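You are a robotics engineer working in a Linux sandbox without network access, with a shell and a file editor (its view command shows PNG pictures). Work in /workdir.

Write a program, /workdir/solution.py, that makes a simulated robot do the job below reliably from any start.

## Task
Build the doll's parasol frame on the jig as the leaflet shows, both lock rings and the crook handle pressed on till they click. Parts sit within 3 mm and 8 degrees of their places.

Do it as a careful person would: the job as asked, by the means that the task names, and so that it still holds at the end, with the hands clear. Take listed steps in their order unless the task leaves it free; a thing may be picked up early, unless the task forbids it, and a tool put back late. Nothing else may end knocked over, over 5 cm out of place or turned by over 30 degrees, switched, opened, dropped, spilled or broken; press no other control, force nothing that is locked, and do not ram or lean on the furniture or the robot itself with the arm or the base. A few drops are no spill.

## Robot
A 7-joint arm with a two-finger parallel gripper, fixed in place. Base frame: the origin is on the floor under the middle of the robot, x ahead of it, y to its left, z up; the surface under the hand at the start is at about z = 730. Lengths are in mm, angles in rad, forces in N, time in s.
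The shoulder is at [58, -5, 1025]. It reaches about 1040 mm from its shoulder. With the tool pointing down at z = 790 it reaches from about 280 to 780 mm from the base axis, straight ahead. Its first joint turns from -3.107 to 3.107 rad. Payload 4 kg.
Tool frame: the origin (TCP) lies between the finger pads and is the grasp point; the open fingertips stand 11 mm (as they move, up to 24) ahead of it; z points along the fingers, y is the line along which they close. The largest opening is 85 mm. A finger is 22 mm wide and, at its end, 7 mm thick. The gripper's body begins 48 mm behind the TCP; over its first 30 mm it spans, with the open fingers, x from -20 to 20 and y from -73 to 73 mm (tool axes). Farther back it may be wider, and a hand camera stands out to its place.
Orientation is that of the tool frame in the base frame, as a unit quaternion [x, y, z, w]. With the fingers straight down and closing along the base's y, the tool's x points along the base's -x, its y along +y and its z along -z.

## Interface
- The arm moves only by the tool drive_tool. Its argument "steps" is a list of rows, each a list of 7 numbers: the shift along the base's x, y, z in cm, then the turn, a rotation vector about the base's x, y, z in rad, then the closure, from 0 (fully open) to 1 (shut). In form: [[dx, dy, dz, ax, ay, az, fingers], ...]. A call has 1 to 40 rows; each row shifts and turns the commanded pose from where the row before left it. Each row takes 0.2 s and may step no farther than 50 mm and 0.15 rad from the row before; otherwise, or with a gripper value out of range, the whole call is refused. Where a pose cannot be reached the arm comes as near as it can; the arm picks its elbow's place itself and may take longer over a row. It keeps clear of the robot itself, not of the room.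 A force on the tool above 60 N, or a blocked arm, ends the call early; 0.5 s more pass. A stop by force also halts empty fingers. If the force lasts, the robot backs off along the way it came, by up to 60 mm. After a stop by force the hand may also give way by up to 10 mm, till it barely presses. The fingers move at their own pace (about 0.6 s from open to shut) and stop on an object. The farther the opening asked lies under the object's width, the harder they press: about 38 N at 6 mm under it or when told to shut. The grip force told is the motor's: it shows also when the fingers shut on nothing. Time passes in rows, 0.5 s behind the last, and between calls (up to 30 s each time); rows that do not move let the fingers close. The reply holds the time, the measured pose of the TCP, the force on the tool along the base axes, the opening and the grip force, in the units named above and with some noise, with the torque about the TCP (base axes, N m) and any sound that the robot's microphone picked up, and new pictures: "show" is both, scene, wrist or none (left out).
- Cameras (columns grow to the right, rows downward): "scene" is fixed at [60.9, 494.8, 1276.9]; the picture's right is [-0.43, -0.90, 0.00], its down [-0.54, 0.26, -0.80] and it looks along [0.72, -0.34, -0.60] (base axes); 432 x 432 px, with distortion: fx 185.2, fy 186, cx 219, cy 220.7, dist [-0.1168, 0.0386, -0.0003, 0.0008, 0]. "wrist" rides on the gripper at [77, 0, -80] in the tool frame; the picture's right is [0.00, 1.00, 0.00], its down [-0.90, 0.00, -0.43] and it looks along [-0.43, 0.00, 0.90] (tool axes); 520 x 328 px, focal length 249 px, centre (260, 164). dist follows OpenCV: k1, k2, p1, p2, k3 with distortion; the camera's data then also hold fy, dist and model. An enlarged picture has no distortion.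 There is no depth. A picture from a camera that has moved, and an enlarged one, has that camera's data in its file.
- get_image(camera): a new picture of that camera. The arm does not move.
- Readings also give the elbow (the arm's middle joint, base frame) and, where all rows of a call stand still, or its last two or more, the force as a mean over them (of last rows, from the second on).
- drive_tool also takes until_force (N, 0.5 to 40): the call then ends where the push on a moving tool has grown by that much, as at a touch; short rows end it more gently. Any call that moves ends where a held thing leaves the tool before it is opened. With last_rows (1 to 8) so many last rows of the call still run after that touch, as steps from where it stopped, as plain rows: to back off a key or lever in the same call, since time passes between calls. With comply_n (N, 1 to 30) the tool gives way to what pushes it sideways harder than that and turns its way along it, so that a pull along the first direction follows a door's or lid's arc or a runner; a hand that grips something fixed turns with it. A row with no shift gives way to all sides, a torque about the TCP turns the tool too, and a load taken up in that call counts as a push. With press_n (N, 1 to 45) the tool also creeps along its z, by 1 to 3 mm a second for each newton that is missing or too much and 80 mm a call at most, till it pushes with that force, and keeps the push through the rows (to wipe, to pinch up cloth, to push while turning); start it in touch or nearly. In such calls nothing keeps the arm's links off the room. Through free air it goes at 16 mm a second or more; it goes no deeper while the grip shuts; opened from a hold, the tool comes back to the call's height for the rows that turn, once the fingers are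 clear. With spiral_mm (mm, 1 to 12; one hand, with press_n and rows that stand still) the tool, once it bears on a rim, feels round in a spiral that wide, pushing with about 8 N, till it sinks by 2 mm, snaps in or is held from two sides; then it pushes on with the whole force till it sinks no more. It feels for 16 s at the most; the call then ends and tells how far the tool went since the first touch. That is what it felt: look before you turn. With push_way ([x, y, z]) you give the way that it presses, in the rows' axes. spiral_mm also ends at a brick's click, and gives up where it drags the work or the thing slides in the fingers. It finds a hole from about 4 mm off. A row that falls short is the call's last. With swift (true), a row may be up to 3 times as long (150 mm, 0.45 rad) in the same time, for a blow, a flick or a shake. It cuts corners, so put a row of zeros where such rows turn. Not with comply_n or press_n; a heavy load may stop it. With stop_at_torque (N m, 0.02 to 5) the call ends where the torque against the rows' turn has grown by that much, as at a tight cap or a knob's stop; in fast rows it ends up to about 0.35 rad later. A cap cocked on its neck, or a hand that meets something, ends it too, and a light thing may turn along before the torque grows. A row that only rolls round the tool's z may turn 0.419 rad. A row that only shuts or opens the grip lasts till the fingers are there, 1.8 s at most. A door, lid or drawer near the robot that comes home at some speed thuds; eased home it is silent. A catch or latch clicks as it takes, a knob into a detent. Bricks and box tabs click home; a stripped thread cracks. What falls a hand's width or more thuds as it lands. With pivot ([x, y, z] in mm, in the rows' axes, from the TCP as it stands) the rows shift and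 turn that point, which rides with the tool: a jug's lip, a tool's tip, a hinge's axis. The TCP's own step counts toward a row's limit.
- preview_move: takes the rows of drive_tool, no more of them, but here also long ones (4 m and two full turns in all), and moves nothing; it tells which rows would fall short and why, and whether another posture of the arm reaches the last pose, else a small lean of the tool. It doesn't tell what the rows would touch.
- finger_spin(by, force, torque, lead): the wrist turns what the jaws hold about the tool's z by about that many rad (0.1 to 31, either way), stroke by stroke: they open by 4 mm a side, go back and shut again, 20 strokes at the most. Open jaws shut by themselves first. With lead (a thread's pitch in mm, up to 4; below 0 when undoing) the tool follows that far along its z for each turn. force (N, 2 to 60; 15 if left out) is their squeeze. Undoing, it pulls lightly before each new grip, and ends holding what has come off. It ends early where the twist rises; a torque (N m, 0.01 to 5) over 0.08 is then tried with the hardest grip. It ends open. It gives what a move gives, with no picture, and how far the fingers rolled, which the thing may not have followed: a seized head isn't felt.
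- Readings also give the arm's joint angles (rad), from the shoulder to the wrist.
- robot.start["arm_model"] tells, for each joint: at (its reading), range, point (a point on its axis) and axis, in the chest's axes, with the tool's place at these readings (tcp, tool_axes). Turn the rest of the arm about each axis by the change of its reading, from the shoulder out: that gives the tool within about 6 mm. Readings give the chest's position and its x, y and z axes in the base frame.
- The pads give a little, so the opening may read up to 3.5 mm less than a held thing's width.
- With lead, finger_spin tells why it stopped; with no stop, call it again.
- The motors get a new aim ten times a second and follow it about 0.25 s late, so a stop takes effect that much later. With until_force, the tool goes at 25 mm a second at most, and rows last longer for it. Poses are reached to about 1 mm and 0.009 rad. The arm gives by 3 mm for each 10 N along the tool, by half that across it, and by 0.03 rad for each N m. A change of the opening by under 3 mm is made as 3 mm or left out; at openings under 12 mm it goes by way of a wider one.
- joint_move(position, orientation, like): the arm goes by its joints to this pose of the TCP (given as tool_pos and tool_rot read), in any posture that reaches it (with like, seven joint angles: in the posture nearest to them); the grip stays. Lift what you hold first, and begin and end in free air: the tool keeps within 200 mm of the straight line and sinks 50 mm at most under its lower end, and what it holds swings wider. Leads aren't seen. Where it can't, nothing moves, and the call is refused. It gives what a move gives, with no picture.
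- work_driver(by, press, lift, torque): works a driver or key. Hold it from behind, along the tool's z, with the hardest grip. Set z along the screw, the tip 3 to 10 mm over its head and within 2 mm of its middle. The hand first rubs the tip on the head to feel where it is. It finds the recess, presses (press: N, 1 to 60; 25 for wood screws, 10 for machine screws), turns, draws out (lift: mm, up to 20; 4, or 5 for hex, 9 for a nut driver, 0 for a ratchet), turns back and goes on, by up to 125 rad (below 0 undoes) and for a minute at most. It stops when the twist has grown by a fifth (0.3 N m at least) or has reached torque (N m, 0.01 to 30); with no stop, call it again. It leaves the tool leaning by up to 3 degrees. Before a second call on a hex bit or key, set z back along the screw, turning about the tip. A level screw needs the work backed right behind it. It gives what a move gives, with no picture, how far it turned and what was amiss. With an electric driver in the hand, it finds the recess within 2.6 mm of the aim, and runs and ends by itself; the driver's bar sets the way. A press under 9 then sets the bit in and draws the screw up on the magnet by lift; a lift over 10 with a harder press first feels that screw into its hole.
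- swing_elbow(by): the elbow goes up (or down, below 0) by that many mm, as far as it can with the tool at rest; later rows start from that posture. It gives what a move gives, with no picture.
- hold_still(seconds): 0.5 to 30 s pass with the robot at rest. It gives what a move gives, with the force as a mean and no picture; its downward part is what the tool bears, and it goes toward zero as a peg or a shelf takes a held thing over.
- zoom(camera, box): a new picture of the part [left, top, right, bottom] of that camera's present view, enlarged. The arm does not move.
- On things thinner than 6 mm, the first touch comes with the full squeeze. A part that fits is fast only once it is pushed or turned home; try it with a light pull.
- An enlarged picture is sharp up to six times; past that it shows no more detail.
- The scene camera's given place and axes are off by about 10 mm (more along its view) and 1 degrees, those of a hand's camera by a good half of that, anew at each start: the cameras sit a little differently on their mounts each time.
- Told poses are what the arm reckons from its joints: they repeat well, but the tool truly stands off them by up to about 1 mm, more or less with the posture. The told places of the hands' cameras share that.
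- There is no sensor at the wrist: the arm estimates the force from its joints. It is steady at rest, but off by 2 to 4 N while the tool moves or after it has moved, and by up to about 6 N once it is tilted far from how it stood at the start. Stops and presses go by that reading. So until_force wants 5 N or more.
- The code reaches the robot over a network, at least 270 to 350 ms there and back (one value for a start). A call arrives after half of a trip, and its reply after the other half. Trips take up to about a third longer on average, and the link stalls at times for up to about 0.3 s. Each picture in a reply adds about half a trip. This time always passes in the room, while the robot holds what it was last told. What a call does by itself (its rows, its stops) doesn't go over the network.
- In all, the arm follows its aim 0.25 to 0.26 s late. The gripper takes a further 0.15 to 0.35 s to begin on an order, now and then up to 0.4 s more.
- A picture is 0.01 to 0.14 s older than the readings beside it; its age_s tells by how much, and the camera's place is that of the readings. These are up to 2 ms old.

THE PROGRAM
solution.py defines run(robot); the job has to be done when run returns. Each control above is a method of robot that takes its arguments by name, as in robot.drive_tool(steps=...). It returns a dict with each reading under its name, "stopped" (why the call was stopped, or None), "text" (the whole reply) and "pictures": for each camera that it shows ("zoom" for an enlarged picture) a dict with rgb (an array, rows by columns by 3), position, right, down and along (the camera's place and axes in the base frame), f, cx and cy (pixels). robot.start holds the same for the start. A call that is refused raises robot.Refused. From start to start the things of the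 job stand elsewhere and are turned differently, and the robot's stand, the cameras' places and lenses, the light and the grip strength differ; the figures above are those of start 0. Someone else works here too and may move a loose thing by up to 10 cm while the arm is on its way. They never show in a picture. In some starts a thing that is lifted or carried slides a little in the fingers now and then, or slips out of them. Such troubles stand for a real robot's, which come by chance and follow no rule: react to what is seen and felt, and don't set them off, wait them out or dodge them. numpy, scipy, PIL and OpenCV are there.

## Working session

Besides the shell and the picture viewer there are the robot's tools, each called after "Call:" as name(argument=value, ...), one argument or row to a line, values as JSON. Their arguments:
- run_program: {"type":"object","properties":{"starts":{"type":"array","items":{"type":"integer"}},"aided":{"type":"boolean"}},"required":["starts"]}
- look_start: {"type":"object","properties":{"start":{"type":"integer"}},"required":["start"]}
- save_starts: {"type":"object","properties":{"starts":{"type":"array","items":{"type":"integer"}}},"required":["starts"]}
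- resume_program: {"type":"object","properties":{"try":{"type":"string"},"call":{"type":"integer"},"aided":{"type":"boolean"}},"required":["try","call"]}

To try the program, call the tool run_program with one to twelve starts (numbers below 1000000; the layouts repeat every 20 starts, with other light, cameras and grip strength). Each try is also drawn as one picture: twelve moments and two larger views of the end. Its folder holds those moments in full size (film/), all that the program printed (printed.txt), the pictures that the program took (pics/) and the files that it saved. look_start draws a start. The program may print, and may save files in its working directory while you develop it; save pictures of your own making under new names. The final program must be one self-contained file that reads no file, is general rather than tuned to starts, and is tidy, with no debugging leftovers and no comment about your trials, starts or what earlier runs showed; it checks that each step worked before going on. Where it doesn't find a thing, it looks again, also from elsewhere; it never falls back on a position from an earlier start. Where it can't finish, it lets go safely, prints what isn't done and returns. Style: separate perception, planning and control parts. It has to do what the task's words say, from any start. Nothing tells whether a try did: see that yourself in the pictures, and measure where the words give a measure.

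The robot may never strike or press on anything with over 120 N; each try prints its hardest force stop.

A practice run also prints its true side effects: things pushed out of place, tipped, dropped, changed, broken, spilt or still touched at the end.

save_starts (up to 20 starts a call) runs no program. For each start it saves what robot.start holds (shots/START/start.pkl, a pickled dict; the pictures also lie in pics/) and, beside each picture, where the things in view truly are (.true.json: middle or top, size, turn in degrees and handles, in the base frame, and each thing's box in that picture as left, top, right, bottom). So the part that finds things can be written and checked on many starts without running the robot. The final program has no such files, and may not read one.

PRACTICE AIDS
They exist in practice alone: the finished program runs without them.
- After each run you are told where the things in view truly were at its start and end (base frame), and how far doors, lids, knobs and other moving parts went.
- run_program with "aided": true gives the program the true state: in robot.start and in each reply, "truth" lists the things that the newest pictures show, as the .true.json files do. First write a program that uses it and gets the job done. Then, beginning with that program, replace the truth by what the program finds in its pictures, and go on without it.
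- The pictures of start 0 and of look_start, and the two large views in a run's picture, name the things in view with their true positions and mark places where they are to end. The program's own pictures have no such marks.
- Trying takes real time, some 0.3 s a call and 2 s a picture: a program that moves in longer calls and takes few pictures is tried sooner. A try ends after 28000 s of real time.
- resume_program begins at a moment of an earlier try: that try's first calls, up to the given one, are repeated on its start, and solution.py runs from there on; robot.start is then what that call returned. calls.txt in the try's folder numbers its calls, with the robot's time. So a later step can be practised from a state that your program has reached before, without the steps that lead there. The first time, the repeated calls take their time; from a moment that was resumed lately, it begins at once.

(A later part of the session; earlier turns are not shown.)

Call:
run_program(
  starts=[0,6,15,3],
  aided=true,
)

```text
start 0: the program ran to its end; ended at 2310 s after 825 calls; force stops 0; side effects: frame stay0 on the floor; picture: runs/023_start0/film.png
truly, at the start (base frame, mm): short black notch middle [712.0, -259.0, 748.0], turned -159.0 degrees; yellow stop sleeve middle [582.0, -123.0, 753.0], turned -90.0 degrees; tall green runner middle [414.0, -267.0, 759.0], turned 167.0 degrees; gold tip cup middle [734.0, -183.0, 736.0], turned 130.0 degrees; red collar middle [652.0, -123.0, 751.0], turned -90.0 degrees; long bamboo rib middle [571.0, 515.0, 760.0], turned 5.0 degrees; red stretcher middle [433.0, 502.0, 755.0], turned 5.0 degrees; long bamboo rib middle [574.0, 481.0, 760.0], turned 5.0 degrees; red stretcher middle [436.0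, 468.0, 755.0], turned 5.0 degrees; long bamboo rib middle [577.0, 447.0, 760.0], turned 5.0 degrees; red stretcher middle [439.0, 434.0, 755.0], turned 5.0 degrees; long bamboo rib middle [581.0, 413.0, 760.0], turned 5.0 degrees; red stretcher middle [442.0, 400.0, 755.0], turned 5.0 degrees; long bamboo rib middle [584.0, 379.0, 760.0], turned 5.0 degrees; red stretcher middle [446.0, 366.0, 755.0], turned 5.0 degrees; long bamboo rib middle [587.0, 346.0, 760.0], turned 5.0 degrees
truly, at the end (base frame, mm): short black notch middle [552.0, 120.0, 776.0], turned -28.0 degrees; tall green runner middle [552.0, 121.0, 832.0], turned -150.0 degrees; gold tip cup middle [734.0, -183.0, 736.0], turned 130.0 degrees; red collar middle [652.0, -123.0, 751.0], turned -90.0 degrees; long bamboo rib middle [476.0, 76.0, 778.0], turned -150.0 degrees; long bamboo rib middle [475.0, 164.0, 778.0], turned 150.0 degrees; red stretcher middle [507.0, 147.0, 801.0], turned 151.0 degrees; long bamboo rib middle [551.0, 209.0, 778.0], turned 90.0 degrees; red stretcher middle [552.0, 172.0, 801.0], turned 90.0 degrees; long bamboo rib middle [629.0, 165.0, 778.0], turned 30.0 degrees; red stretcher middle [597.0, 146.0, 801.0], turned 30.0 degrees; long bamboo rib middle [629.0, 76.0, 778.0], turned -30.0 degrees; red stretcher middle [595.0, 96.0, 801.0], turned -30.0 degrees; long bamboo rib middle [552.0, 31.0, 778.0], turned -90.0 degrees; red stretcher middle [553.0, 70.0, 801.0], turned -90.0 degrees; white lock ring middle [551.0, 120.0, 782.0], turned 167.0 degrees
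DROP notch
dropped
the notch isn't where it was
DROP rib
dropped
DROP rib
dropped
DROP lock ring
dropped
DROP stretcher
dropped
stopped in row 5: the held thing left the tool; the commande
DROP stretcher
dropped
DROP stretcher
dropped
the stretcher doesn't sit in the fingers as it should
the stretcher doesn't sit in the fingers as it should
the stretcher doesn't sit in the fingers as it should
the stretcher doesn't sit in the fingers as it should
stopped in row 11: the held thing left the tool; the command
no stretcher is to be seen
no stretcher is to be seen
Stopped: no stretcher is to be seen
Not done: stretcher, lock ring, tip cup, collar, crook handl

start 6: the program ran to its end; ended at 3646 s after 1289 calls; force stops 0; side effects: frame rib5 on the floor; picture: runs/023_start6/film.png
truly, at the start (base frame, mm): short black notch middle [767.0, -220.0, 748.0], turned 69.0 degrees; yellow stop sleeve middle [632.0, -123.0, 753.0], turned -90.0 degrees; tall green runner middle [429.0, -195.0, 758.0], turned -100.0 degrees; gold tip cup middle [483.0, -307.0, 736.0], turned -116.0 degrees; red collar middle [702.0, -123.0, 751.0], turned -90.0 degrees; long bamboo rib middle [661.0, 525.0, 760.0], turned -12.0 degrees; red stretcher middle [525.0, 554.0, 755.0], turned -12.0 degrees; long bamboo rib middle [654.0, 492.0, 760.0], turned -12.0 degrees; red stretcher middle [518.0, 520.0, 755.0], turned -12.0 degrees; long bamboo rib middle [647.0, 459.0, 760.0], turned -12.0 degrees; red stretcher middle [511.0, 487.0, 755.0], turned -12.0 degrees; long bamboo rib middle [640.0, 425.0, 760.0], turned -12.0 degrees; red stretcher middle [504.0, 454.0, 755.0], turned -12.0 degrees; long bamboo rib middle [633.0, 392.0, 760.0], turned -12.0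 degrees; red stretcher middle [497.0, 420.0, 755.0], turned -12.0 degrees; long bamboo rib middle [626.0, 359.0, 760.0], turned -12.0 degrees
truly, at the end (base frame, mm): short black notch middle [602.0, 121.0, 776.0], turned 90.0 degrees; yellow stop sleeve middle [632.0, -123.0, 753.0], turned -90.0 degrees; tall green runner middle [429.0, -195.0, 758.0], turned -100.0 degrees; gold tip cup middle [483.0, -307.0, 736.0], turned -116.0 degrees; red collar middle [702.0, -123.0, 751.0], turned -90.0 degrees; long bamboo rib middle [524.0, 165.0, 778.0], turned 151.0 degrees; red stretcher middle [525.0, 554.0, 755.0], turned -12.0 degrees; long bamboo rib middle [602.0, 210.0, 778.0], turned 90.0 degrees; red stretcher middle [518.0, 520.0, 755.0], turned -12.0 degrees; long bamboo rib middle [678.0, 164.0, 778.0], turned 30.0 degrees; red stretcher middle [511.0, 487.0, 755.0], turned -12.0 degrees; long bamboo rib middle [680.0, 76.0, 778.0], turned -30.0 degrees; red stretcher middle [504.0, 454.0, 755.0], turned -12.0 degrees; long bamboo rib middle [603.0, 32.0, 778.0], turned -90.0 degrees; red stretcher middle [497.0, 420.0, 755.0], turned -12.0 degrees; long bamboo rib middle [249.0, 222.0, 8.0], turned 157.0 degrees
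DROP notch
dropped
DROP rib
dropped
DROP rib
dropped
the rib doesn't sit in the fingers as it should
stopped in row 40: the held thing left the tool; the command
the rib isn't where it was set down
no rib is to be seen
no rib is to be seen
no rib is to be seen
no rib is to be seen
no rib is to be seen
no rib is to be seen
no rib is to be seen
no rib is to be seen
Stopped: no rib is to be seen
Not done: rib, lock ring, sleeve, runner, stretcher, stretch

start 15: the program ran to its end; ended at 2056 s after 694 calls; force stops 0; side effects: none; picture: runs/023_start15/film.png
truly, at the start (base frame, mm): short black notch middle [435.0, 190.0, 754.0], turned -45.0 degrees; yellow stop sleeve middle [534.0, 289.0, 753.0], turned -45.0 degrees; tall green runner middle [726.0, 250.0, 752.0], turned 38.0 degrees; gold tip cup middle [573.0, 72.0, 736.0], turned 130.0 degrees; red collar middle [583.0, 339.0, 751.0], turned -45.0 degrees; long bamboo rib middle [90.0, 775.0, 760.0], turned 40.0 degrees; long bamboo rib middle [112.0, 749.0, 760.0], turned 40.0 degrees; long bamboo rib middle [134.0, 723.0, 760.0], turned 40.0 degrees; long bamboo rib middle [155.0, 696.0, 760.0], turned 40.0 degrees; long bamboo rib middle [177.0, 670.0, 760.0], turned 40.0 degrees; long bamboo rib middle [199.0, 644.0, 760.0], turned 40.0 degrees; white lock ring middle [484.0, 240.0, 752.0], turned -45.0 degrees; white lock ring middle [544.0, 180.0, 752.0], turned -45.0 degrees; crook handle middle [648.0, 274.0, 774.0], turned -45.0 degrees; hub board middle [539.0, 235.0, 743.0], turned -45.0 degrees; blue frame jig middle [341.0, 440.0, 830.0], turned -45.0 degrees
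truly, at the end (base frame, mm): short black notch middle [341.0, 440.0, 776.0], turned -47.0 degrees; tall green runner middle [341.0, 440.0, 832.0], turned 15.0 degrees; gold tip cup middle [573.0, 72.0, 736.0], turned 130.0 degrees; long bamboo rib middle [318.0, 353.0, 778.0], turned -105.0 degrees; red stretcher middle [327.0, 387.0, 801.0], turned -105.0 degrees; long bamboo rib middle [256.0, 417.0, 778.0], turned -165.0 degrees; red stretcher middle [290.0, 427.0, 801.0], turned -165.0 degrees; long bamboo rib middle [278.0, 503.0, 778.0], turned 135.0 degrees; red stretcher middle [304.0, 476.0, 801.0], turned 135.0 degrees; long bamboo rib middle [365.0, 525.0, 778.0], turned 75.0 degrees; red stretcher middle [355.0, 488.0, 801.0], turned 75.0 degrees; long bamboo rib middle [427.0, 463.0, 778.0], turned 16.0 degrees; red stretcher middle [391.0, 453.0, 801.0], turned 15.0 degrees; long bamboo rib middle [403.0, 377.0, 778.0], turned -45.0 degrees; red stretcher middle [378.0, 404.0, 801.0], turned -45.0 degrees; white lock ring middle [360.0, 374.0, 757.0], turned -77.0 degrees
DROP rib
dropped
there is no free viewpoint
DROP lock ring
dropped
there is no free viewpoint
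there is no free viewpoint
DROP sleeve
dropped
DROP runner
dropped
DROP stretcher
dropped
DROP stretcher
dropped
stopped in row 9: the held thing left the tool; the commande
the lock ring lies where it can't be gripped
the lock ring lies where it can't be gripped
the lock ring lies where it can't be gripped
the lock ring lies where it can't be gripped
the lock ring lies where it can't be gripped
the lock ring lies where it can't be gripped
the lock ring lies where it can't be gripped
the lock ring lies where it can't be gripped
Stopped: the lock ring lies where it can't be gripped
Not done: lock ring, tip cup, collar, crook handle

start 3: the program ran to its end; ended at 1719 s after 632 calls; force stops 0; side effects: none; picture: runs/023_start3/film.png
truly, at the start (base frame, mm): short black notch middle [477.0, 194.0, 754.0], turned 41.0 degrees; yellow stop sleeve middle [569.0, 325.0, 753.0], turned -45.0 degrees; tall green runner middle [588.0, 104.0, 752.0], turned 78.0 degrees; gold tip cup middle [660.0, 180.0, 736.0], turned -20.0 degrees; red collar middle [619.0, 374.0, 751.0], turned -45.0 degrees; long bamboo rib middle [118.0, 793.0, 760.0], turned 55.0 degrees; red stretcher middle [39.0, 679.0, 755.0], turned 55.0 degrees; long bamboo rib middle [146.0, 773.0, 760.0], turned 55.0 degrees; red stretcher middle [67.0, 659.0, 755.0], turned 55.0 degrees; long bamboo rib middle [174.0, 754.0, 760.0], turned 55.0 degrees; red stretcher middle [95.0, 640.0, 755.0], turned 55.0 degrees; long bamboo rib middle [202.0, 734.0, 760.0], turned 55.0 degrees; red stretcher middle [123.0, 621.0, 755.0], turned 55.0 degrees; long bamboo rib middle [230.0, 715.0, 760.0], turned 55.0 degrees; red stretcher middle [151.0, 601.0, 755.0], turned 55.0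 degrees; long bamboo rib middle [258.0, 695.0, 760.0], turned 55.0 degrees
truly, at the end (base frame, mm): short black notch middle [376.0, 476.0, 776.0], turned 75.0 degrees; tall green runner middle [376.0, 476.0, 832.0], turned -45.0 degrees; gold tip cup middle [376.0, 476.0, 896.0], turned 54.0 degrees; red collar middle [477.0, 275.0, 747.0], turned -26.0 degrees; long bamboo rib middle [353.0, 389.0, 778.0], turned -106.0 degrees; red stretcher middle [363.0, 427.0, 801.0], turned -105.0 degrees; long bamboo rib middle [290.0, 452.0, 778.0], turned -165.0 degrees; red stretcher middle [327.0, 462.0, 801.0], turned -165.0 degrees; long bamboo rib middle [314.0, 538.0, 778.0], turned 135.0 degrees; red stretcher middle [340.0, 511.0, 801.0], turned 135.0 degrees; long bamboo rib middle [399.0, 559.0, 778.0], turned 75.0 degrees; red stretcher middle [389.0, 525.0, 801.0], turned 75.0 degrees; long bamboo rib middle [462.0, 498.0, 778.0], turned 15.0 degrees; red stretcher middle [425.0, 489.0, 801.0], turned 15.0 degrees; long bamboo rib middle [438.0, 413.0, 778.0], turned -46.0 degrees; red stretcher middle [412.0, 440.0, 801.0], turned -45.0 degrees
DROP rib
dropped
DROP lock ring
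dropped
DROP sleeve
dropped
DROP runner
dropped
the runner lies where it can't be gripped
stopped in row 6: the held thing left the tool; the commande
stopped in row 6: the held thing left the tool; the commande
stopped in row 6: the held thing left the tool; the commande
DROP stretcher
dropped
DROP stretcher
dropped
stopped in row 6: the held thing left the tool; the commande
DROP tip cup
dropped
DROP collar
dropped
there is no free viewpoint
there is no free viewpoint
there is no free viewpoint
there is no free viewpoint
there is no free viewpoint
there is no free viewpoint
there is no free viewpoint
Stopped: there is no free viewpoint
Not done: collar, crook handle
```

```bash
cd /workdir && cat > dev/ev.sh <<'E'
#!/bin/bash
# ev.sh run from to : key events with line numbers
grep -n "PRINT\|=====\|locate\|polish\|forget\|>> take\|>> release\|lower ended\|let_go\|DROP\|push\|overview\|recheck\|set_down\|Traceback\|held thing\|False" runs/$1/log.txt | awk -F: -v a=${2:-0} -v b=${3:-99999} '$1>=a && $1<=b' | sed 's/  */ /g; s/\[ /[/g; s/>> advance =========//; s/>> //; s/Setback: //; s/cpu [0-9.]* //; s/\. / /g; s/\.\]/]/g; s/-0 /0 /g' | grep -v "^[0-9]*:!!.*Setback\|^[0-9]*:!! [a-z_]*: [a-z]" | cut -c1-${W:-135}
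E
chmod +x dev/ev.sh; grep -n "DROP\|PRINT" runs/023_start6/log.txt | cut -c1-90 | head -12; dev/ev.sh 023_start6 | sed -n '/= 6 rib/,$p' | head -42
```

```text
75:DROP notch row 15 of 26 at [701. -86. 979.]
79:PRINT Setback: dropped
147:DROP rib row 13 of 30 at [445. 220. 813.]
151:PRINT Setback: dropped
336:DROP rib row 9 of 13 at [692. 230. 814.]
340:PRINT Setback: dropped
478:PRINT Setback: the rib doesn't sit in the fingers as it should
625:PRINT Setback: the arm stopped on its way: stopped in row 40: the held thing left the 
795:PRINT Setback: the rib isn't where it was set down
1059:PRINT Setback: no rib is to be seen
1182:PRINT Setback: no rib is to be seen
1312:PRINT Setback: no rib is to be seen
1057:= 6 rib
1059:PRINT no rib is to be seen
1083:fit171 locate rib none mid [539.49 -201.93 795.9 ] up [0.82 -0.33 0.47] | 0.30/0.15/0 0.30/0.15/153 0.29/0.14/153 0.29/0.13/153 0.
1089:fit172 locate rib none mid [663.02 -226.34 778.47] up [-0.64 0.49 -0.59] | 0.23/0.09/0 0.19/0.07/16 0.19/0.08/8 0.18/0.06/11 0.18/
1090:overview 
1106:fit173 locate rib none mid [540.18 -113.07 780.48] up [0.56 0.47 0.68] | 0.30/0.12/0 0.30/0.09/6 0.30/0.10/7 0.27/0.10/153 0.25/0.
1113:fit174 locate rib none mid [664.6 -187.35 796.12] up [0.83 0.46 0.32] | 0.33/0.19/0 0.30/0.17/11 0.29/0.21/2 0.28/0.16/20 0.28/0.1
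1114:overview 
1128:fit175 locate rib none mid [574.87 -203.12 792.02] up [-0.8 0.57 -0.19] | 0.28/0.16/0 0.27/0.13/7 0.26/0.15/12 0.26/0.15/10 0.26/0
1134:fit176 locate rib none mid [661.51 -211.19 784.64] up [-0.67 0.53 -0.53] | 0.28/0.12/0 0.25/0.10/12 0.24/0.11/21 0.20/0.15/15 0.19
1141:fit177 locate rib none mid [612.3 94.43 840.23] up [0.04 -0.4 0.92] | 0.14/0.08/0 0.13/0.09/8 0.13/0.10/10 0.13/0.08/7 0.12/0.10/1
1142:overview 
1158:fit178 locate rib none mid [636.03 -230.43 788.93] up [-0.73 0.6 0.33] | 0.26/0.12/0 0.25/0.11/9 0.25/0.11/21 0.25/0.11/12 0.24/0.
1164:fit179 locate rib none mid [594.27 -109.53 783.36] up [0.69 -0.6 -0.4 ] | 0.25/0.10/0 0.24/0.13/28 0.24/0.09/23 0.23/0.08/22 0.23/
1170:fit180 locate rib none mid [515.79 -186.05 808.13] up [-0.69 0.01 0.72] | 0.44/0.24/0 0.39/0.23/10 0.39/0.24/26 0.38/0.20/25 0.36/
1179:fit181 locate rib none mid [620.22 -29.46 817.33] up [0.79 -0.61 0.04] | 0.41/0.28/0 0.40/0.25/12 0.39/0.33/25 0.39/0.25/13 0.30/0
1180:= 6 rib
1182:PRINT no rib is to be seen
1197:recheck 
1202:fit185 polish sleeve FOUND mid [632.8 -122.94 752.51] up [0.04 0.02 1 ] moved 1 | 0.85/0.55 rival
1216:fit190 locate rib none mid [670.75 -242.43 780.35] up [-0.63 -0.77 0.11] | 0.26/0.10/0 0.25/0.09/23 0.25/0.09/24 0.24/0.09/24 0.24
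1222:fit191 locate rib none mid [645.07 -236.64 787.14] up [0.74 0.63 -0.26] | 0.51/0.40/0 0.50/0.39/0 0.48/0.42/19 0.42/0.30/25 0.38/0
1223:overview 
1240:fit192 locate rib none mid [655.74 -248.17 785.25] up [0.68 0.73 0.07] | 0.23/0.07/0 0.21/0.05/27 0.20/0.04/25 0.20/0.05/18 0.20/0
1246:fit193 locate rib none mid [646.14 -167.29 790.83] up [-0.56 0.79 0.24] | 0.25/0.17/0 0.25/0.13/7 0.25/0.14/153 0.24/0.13/154 0.21
1247:overview 
1261:fit194 locate rib none mid [668.6 -237.38 786.89] up [-0.7 0.59 0.41] | 0.32/0.16/0 0.31/0.15/19 0.31/0.14/27 0.31/0.15/12 0.31/0.
1267:fit195 locate rib none mid [579.62 -174.08 790.12] up [-0.69 -0.68 -0.26] | 0.36/0.20/0 0.34/0.19/7 0.32/0.18/19 0.32/0.18/17 0.32
1274:fit196 locate rib none mid [861.38 -291.37 776.72] up [0.54 -0.45 0.71] | 0.48/0.33/0 0.47/0.41/23 0.46/0.31/4 0.46/0.31/8 0.43/0.
1275:overview 
1291:fit197 locate rib none mid [720.59 -248.81 780.83] up [-0.68 -0.3 -0.67] | 0.19/0.10/0 0.11/0.07/10 0.10/0.09/10 0.09/0.07/16 0.09
1297:fit198 locate rib none mid [646.34 -147.78 787.56] up [-0.63 0.25 0.74] | 0.47/0.23/0 0.45/0.26/14 0.42/0.17/157 0.41/0.23/154 0.3
1303:fit199 locate rib none mid [614.22 -175.77 817.71] up [0.66 -0.58 -0.48] | 0.25/0.14/0 0.20/0.11/5 0.20/0.17/153 0.20/0.15/4 0.19/
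1309:fit200 locate rib none mid [504.51 -198.02 822.93] up [-0.74 0.1 0.66] | 0.32/0.24/0 0.30/0.22/24 0.30/0.20/2 0.30/0.21/3 0.29/0.2
1310:= 6 rib
1312:PRINT no rib is to be seen
1333:fit208 locate rib none mid [630.54 -219.5 786.49] up [-0.69 0 0.73] | 0.17/0.13/0 0.14/0.11/153 0.14/0.13/9 0.14/0.11/154 0.14/0.1
1339:fit209 locate rib none mid [546.65 -187.54 786.82] up [-0.69 0.3 0.66] | 0.28/0.12/0 0.28/0.13/5 0.27/0.12/9 0.27/0.11/5 0.25/0.10
1340:overview 
1355:fit210 locate rib none mid [631.8 -230.28 794.99] up [0.85 0.33 -0.4 ] | 0.50/0.37/0 0.49/0.37/2 0.41/0.29/16 0.37/0.24/12 0.37/0.
1361:fit211 locate rib none mid [635.1 -193.47 781.99] up [0.61 0.21 0.76] | 0.18/0.07/0 0.16/0.09/154 0.14/0.08/156 0.13/0.10/157 0.11
1362:overview 
```

```bash
cd /workdir && wc -l src/*.py && ls runs | tail -5 && ls runs/023
```

```text
   280 src/00_geometry.py
   392 src/10_models.py
   245 src/20_fitting.py
   316 src/30_finding.py
   271 src/40_motion.py
   261 src/45_handling.py
   114 src/50_arm.py
   230 src/55_scout.py
   380 src/60_job.py
  2489 total
022_start7
023_start0
023_start15
023_start3
023_start6ls: cannot access 'runs/023': No such file or directory
```

```bash
cd /workdir && cat src/60_job.py
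```

```text
# ======================================================================================
# Control: taking and placing parts
# ======================================================================================

LOCAL_SLACK = (0.5, 0.5, 0.3, 0, 0, 0)
TOUCH = 8.0
ARM_STIFFNESS = 1.8
REST_HEIGHT = 25.0


class Handler(Scout):
    """Takes parts, measures how they sit in the hand, and sets them down."""

    def __init__(self, arm):
        super().__init__(arm)
        self.grip = None
        self.last_seen = None

    def lose(self, part, reason):
        """Forgets where the part is."""
        self.last_seen = apply(self.arm.pose @ part.pose if part.in_hand else part.pose, part.kind.middle)
        self.forget(part)
        return Setback(f"the {part.kind.name} {reason}")

    def check_hold(self):
        if self.held and self.arm.opening < max(self.grip.width - 4, 0.5 * self.grip.width):
            raise self.lose(self.held, "slipped out of the fingers")

    def take(self, part, way):
        """Grips the part and gets it out from where it lies."""
        arm, grip = self.arm, way.grip
        arm.ask_opening(grip.opening)
        self.travel(way.path)
        part.pose = way.pose
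        if not follow_up(part, arm.picture(apply(part.pose, part.shape.corners), 8), self.things()):
            raise self.lose(part, "isn't where it was")
        if apart(part.kind, part.pose, way.pose) > 4.5:
            raise Setback(f"the {part.kind.name} has shifted")
        hover, tool = approach(part.pose @ grip.pose)
        arm.move(hover, 10)
        if arm.drive(along([hover, tool], 5)[1:] + [tool], until_force=TOUCH) and gap(arm.pose, tool)[0] > 2:
            self.withdraw()
            raise self.lose(part, "or something near it was in the fingers' way")
        arm.set_opening(0)
        grip = min(filter(None, (grip, grip.settled)), key=lambda option: abs(option.width - arm.opening))
        if abs(arm.opening - grip.width + 0.3) > 1.1 + 0.04 * grip.width:
            arm.set_opening(way.grip.opening)
            self.withdraw()
            raise self.lose(part, "doesn't sit in the fingers as it should")
        part.pose, part.in_hand, self.grip = inverse(grip.pose), True, grip
        for pose in shifted(arm.aim, way.exit)[1:]:
            arm.move(pose, 10)

    def push(self, part):
        """Pushes a part that can't be gripped to where there is more room, and sees how it lies there."""
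        arm, way = self.arm, plan_push(part, self.things(part), self.arm.joints)
        if way is None:
            raise self.lose(part, "lies where it can't be gripped")
        arm.ask_opening(0)
        self.travel(way.path)
        arm.drive(along(way.path, 4)[1:], until_force=TOUCH)
        self.withdraw()
        part.pose = way.pose
        self.find_again(part, "isn't where it was pushed to")

    def find_again(self, part, reason):
        setback = self.lose(part, reason)
        if not self.identify(part.kind, apply(part.pose, part.kind.marks)):
            raise setback

    def sight(self, marks=()):
        """Measures how the part sits in the hand. Returns the jig as the same picture shows it."""
        part = self.held
        view = self.arm.picture(np.vstack([apply(self.arm.aim @ part.pose, part.shape.corners), *marks]), 4)
        follow_in_hand(part, view, self.things(), self.grip.width)
        jig = Body(JIG.shape, self.jig.pose, LOCAL_SLACK)
        fit([view], [part, jig], self.things(self.jig), 1.2 * view.scale_at(view.tool[:3, 3]))
        return jig

    def way_down(self, poses, height):
        """How to lower the held part, as it now sits in the hand, into one of the poses."""
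        grip = Grip(inverse(self.held.pose), self.grip.width, 0, self.grip.play)
        return way_to_leave(poses, height, grip, Obstacles(self.things()), self.arm.joints)

    def lower(self, tool, tight=(), past=2.0):
        """Goes straight down past a tool pose until it feels a touch. Returns how high above the pose it ended."""
        heights = [self.arm.aim[2, 3] - tool[2, 3]]
        self.arm.move(raised(tool, heights[0]), 10)
        self.check_hold()
        while heights[-1] > -past:
            slow = any(-2 < heights[-1] - level < 6 for level in (*tight, 0))
            heights.append(max(heights[-1] - (1.3 if slow else 5), -past))
        self.arm.drive([raised(tool, height) for height in heights[1:]], until_force=TOUCH)
        self.check_hold()
        return self.arm.pose[2, 3] - tool[2, 3]

    def release(self, tool, pose):
        """Opens the fingers at this tool pose, where the part has the given pose, and draws them off."""
        part = self.held
        self.arm.drive(along([self.arm.aim, tool], 5)[1:] + [tool])
        self.arm.set_opening(self.grip.opening)
        part.pose, part.in_hand = pose, False

    def withdraw(self):
        self.arm.move(approach(self.arm.aim)[0], 15)

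    def resting_places(self, part):
        return resting_places(part.kind, self.chart, self.fixtures, self.things(part))

    def set_down(self, preferred=()):
        """Sets the held part down where it can be taken anew, and sees how it has come to lie."""
        part = self.held
        for poses, _ in itertools.chain(preferred, self.resting_places(part)):
            way = self.way_down(poses, REST_HEIGHT)
            if way:
                break
        else:
            self.let_go()
            raise Setback(f"the {part.kind.name} had no good place to rest")
        self.travel(way.path)
        self.sight()
        tool = way.pose @ inverse(part.pose)
        self.release(raised(tool, max(self.lower(tool), 0)), way.pose)
        self.withdraw()
        if min(tilt_of(way.pose @ twin) for twin in part.kind.twins) > 5 * DEG:
            self.find_again(part, "isn't where it was set down")

    def let_go(self):
        """Lays whatever the fingers hold on the bare table."""
        arm = self.arm
        spots = free_spots(self.chart, self.things(), self.jig.pose[:3, 3], 60)
        tools = [level_pose(spot + 28 * UP, 0) @ tool_axes(side) for spot in spots for side in np.arange(4) * np.pi / 2]
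        tool = min(tools, key=lambda tool: easiest_posture(tool, arm.joints)[0])
        self.travel([raised(tool, 90), tool])
        arm.drive(along([arm.aim, tool], 4)[1:], until_force=TOUCH)
        arm.set_opening(arm.opening + 15)
        self.last_seen = arm.pose[:3, 3]
        if self.held:
            self.forget(self.held)
        self.withdraw()


# ======================================================================================
# The job
# ======================================================================================

ATTEMPTS = 8
DITHER = ((0, 0), (0, 0), (-1, 0), (1, 0), (0, 1), (0, -1))


@dataclass(eq=False)
class Step:
    """A part's place on the jig: how high above it the part is lined up, at which heights its way down
    gets tight, whether it must be pressed home till it clicks, and along how many ribs it may point."""
    kind: Kind
    place: np.ndarray
    height: float
    tight: tuple = ()
    clicks: bool = False
    directions: int = 1

    @property
    def leeway(self):
        """How far above its place the part may stop and yet get there, by a press or by its own weight."""
        return 4.5 if self.clicks or isinstance(self.kind, Rod) else 2.5


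def on_stick(kind, z, tight, gap_above=7.0, **manner):
    return Step(kind, shift(z=z), STICK_TOP + gap_above - z, tuple(level - z for level in tight), **manner)


def spokes(kind, z, slope):
    return [Step(kind, turn_z(k * SIXTH) @ shift(PIN_RADIUS, 0, z) @ turn_y(slope), 22.0, (7,)) for k in range(6)]


LEAFLET_STEPS = [
    on_stick(NOTCH, 34, (200, 170)),
    *spokes(RIB, 44.5, 0.3 * DEG),
    on_stick(RING, 48.5, (58,), clicks=True),
    on_stick(SLEEVE, 58, (200, 170)),
    on_stick(RUNNER, 80, (200, 170)),
    *spokes(STRETCHER, 90.5, 28 * DEG),
    on_stick(RING, 94.5, (124,), clicks=True),
    on_stick(CUP, 160, (190,)),
    on_stick(COLLAR, 173, (200,), gap_above=14),
    on_stick(CROOK, 184, (200,), gap_above=20, clicks=True, directions=6),
]


class Builder(Handler):
    """Works through the leaflet's steps."""

    @property
    def left(self):
        return [step for step in LEAFLET_STEPS if step not in self.done]

    def loose(self, kind):
        """The parts of a kind that are still to be placed; first those that have strayed, as they may be in the way."""
        parts = [part for part in self.parts if part.kind is kind and part not in self.done.values()]
        return sorted(parts, key=lambda part: (not part.stray, norm(part.middle[:2] - SHOULDER[:2])))

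    def goals(self, step):
        """The poses in which a part fills the step's place, that of the leaflet first. A rod's pin follows its hub's slot."""
        goal = self.jig.pose @ step.place
        if isinstance(step.kind, Rod):
            hub = next(part for part in self.done.values() if part.kind is (NOTCH if step.kind is RIB else RUNNER))
            aside = PIN_RADIUS * wrap(yaw_of(hub.pose) - yaw_of(goal), SIXTH)
            goal = goal @ shift(y=aside) @ turn_z(-aside / (118 if step.kind is RIB else 84))
        return [goal @ turn_z(k * SIXTH) @ twin for k in range(step.directions) for twin in step.kind.twins]

    def fetch(self, step):
        """Takes a part for the step with a grip that lets it be put in its place, by way of other grips if need be."""
        for _ in range(5):
            parts = self.loose(step.kind)
            if not parts:
                raise Setback(f"no {step.kind.name} is to be seen")
            for part, play in itertools.product(parts, (12, 6)):
                pickup = Pickup(part, self.things(part), self.arm.joints, play)
                way = pickup.way_to(self.goals(step), step.height, lambda grip: grip.settled is None)
                if way:
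                    return self.take(part, way)
                if self.shift_for_new_grip(pickup):
                    break
            else:
                self.push(parts[0])
        raise Setback(f"no good grip on the {step.kind.name} was found")

    def shift_for_new_grip(self, pickup):
        for poses, suits in self.resting_places(pickup.part):
            way = pickup.way_to(poses, REST_HEIGHT, suits)
            if way:
                self.take(pickup.part, way)
                self.set_down([(poses, suits)])
                return True
        return False

    def put(self, step):
        """Lines the held part up over its place and seats it there."""
        part, tracked = self.held, False
        marks = circle(140, 40, 6) if isinstance(step.kind, Rod) else circle(6, STICK_TOP - 12, 4)
        for dither in DITHER:
            goals = self.goals(step)
            way = self.way_down(goals[:len(part.kind.twins)], step.height) or self.way_down(goals, step.height)
            if way is None:
                break
            self.travel(way.path)
            jig = self.sight([apply(self.jig.pose, marks)])
            offset = jig.pose @ inverse(self.jig.pose)
            tool = offset @ way.pose @ shift(*dither) @ inverse(part.pose)
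            off, askew = gap(tool, way.path[1])
            if tracked or (jig.score > FIXTURE_SCORE and gap(jig.pose, self.jig.pose)[0] < 1.7):
                if off > 4 or askew > 3 * DEG:
                    continue
                if self.seat(step, tool, way.pose):
                    return self.check_place(step, offset)
                self.arm.move(raised(tool, step.height), 10)
            if not tracked:
                self.track_jig()
                tracked = True
        self.set_down()
        raise Setback(f"the {part.kind.name} wouldn't go into its place")

    def seat(self, step, tool, pose):
        """Lowers the held part into its place, presses it home if it has to click, and lets it go there."""
        part = self.held
        self.arm.sounds.clear()
        above = self.lower(tool, step.tight)
        if above > step.leeway or (step.clicks and not self.press(tool)):
            return False
        self.release(tool if step.clicks else raised(tool, max(above - 0.5, 0)), pose)
        self.done[step] = part
        self.withdraw()
        return True

    def press(self, tool):
        """Pushes down, harder each time, until there is a click or the part sits as low as it would after one."""
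        arm = self.arm
        for force in (27, 34, 40):
            if not arm.clicked:
                arm.drive([raised(tool, -depth) for depth in np.arange(1, force / ARM_STIFFNESS + 3, 1.5)], until_force=force)
                arm.drive(along([arm.aim, tool], 5)[1:] + [tool])
        if not arm.clicked:
            self.check_hold()
        return arm.clicked or (arm.pose[2, 3] < tool[2, 3] + 0.8 and arm.reply["force"][2] < 3)

    def check_place(self, step, offset):
        part = self.done[step]
        there, pose = self.shows([self.arm.picture(apply(part.pose, part.shape.corners))], part, offset @ part.pose)
        if not there and not step.clicks:
            raise self.lose(part, "didn't stay in its place")
        if part.kind.turns > 1:
            part.pose = part.pose @ turn_z(wrap(yaw_of(pose) - yaw_of(part.pose)))

    def finish_in_place(self, step):
        """Sees whether parts have got to their places already, and presses a lock ring home that lies over its own."""
        if not step.clicks:
            for other, part in itertools.product(self.left, self.loose(step.kind)):
                if other.kind is step.kind and apart(part.kind, part.pose, self.goals(other)[0]) < 3:
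                    self.done[other] = part
        elif step.kind is RING:
            goals = self.goals(step)
            for part in [part for part in self.loose(RING) if apart(RING, part.pose, goals[0]) < 12]:
                way = Pickup(part, self.things(part), self.arm.joints).way_to([part.pose @ twin for twin in RING.twins], 0)
                if way:
                    self.take(part, replace(way, exit=()))
                    pose = min(goals, key=lambda goal: gap(goal, way.pose)[1])
                    self.seat(step, pose @ way.grip.pose, pose)

    def inspect(self):
        """Makes sure that the rods which a lock ring is about to hold are all in their places."""
        step = self.left[0]
        self.review(self.track_jig())
        if self.left[0] is not step:
            self.last_seen = self.jig.pose[:3, 3]
            raise Setback(f"a {self.left[0].kind.name} is out of its place")

    def advance(self):
        """Does the first step that isn't done."""
        step = self.left[0]
        if not self.held and step.kind is RING:
            self.inspect()
        if not self.held:
            self.finish_in_place(step)
        if step not in self.done:
            if not self.held:
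                self.fetch(step)
            self.put(step)

    def recover(self):
        """Gets clear after a setback, and finds what has gone missing."""
        arm = self.arm
        with contextlib.suppress(Setback):
            self.check_hold()
        arm.move(raised(arm.aim, 30), 10)
        if self.parts and not self.held:
            if arm.asked_opening == 0 and arm.opening > 1.5:
                self.let_go()
            if self.last_seen is not None and norm((self.last_seen - self.jig.pose[:3, 3])[:2]) < 220:
                self.track_jig()
            self.find_missing(self.last_seen)

    def persist(self, action):
        """Does something; after a setback, recovers and tries it again."""
        for attempt in range(ATTEMPTS):
            try:
                if attempt:
                    self.recover()
                return action()
            except Setback as setback:
                reason = setback
                print(f"Setback: {reason}")
        raise Impasse(reason)

    def build(self):
        self.persist(self.survey)
        for _ in range(2 * len(LEAFLET_STEPS)):
            if self.left:
                self.persist(self.advance)

    def stand_clear(self):
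        """Empties the hand and takes it away from all things."""
        with contextlib.suppress(Setback):
            self.check_hold()
        with contextlib.suppress(Setback):
            if self.held:
                self.let_go()
        with contextlib.suppress(Setback):
            self.arm.move(raised(self.arm.aim, 60))


def run(robot):
    builder = Builder(Arm(robot))
    try:
        builder.build()
    except Exception as reason:
        print(f"Stopped: {reason}")
    builder.stand_clear()
    print("Not done: " + ", ".join(step.kind.name for step in builder.left) if builder.left else "The frame is built.")
```

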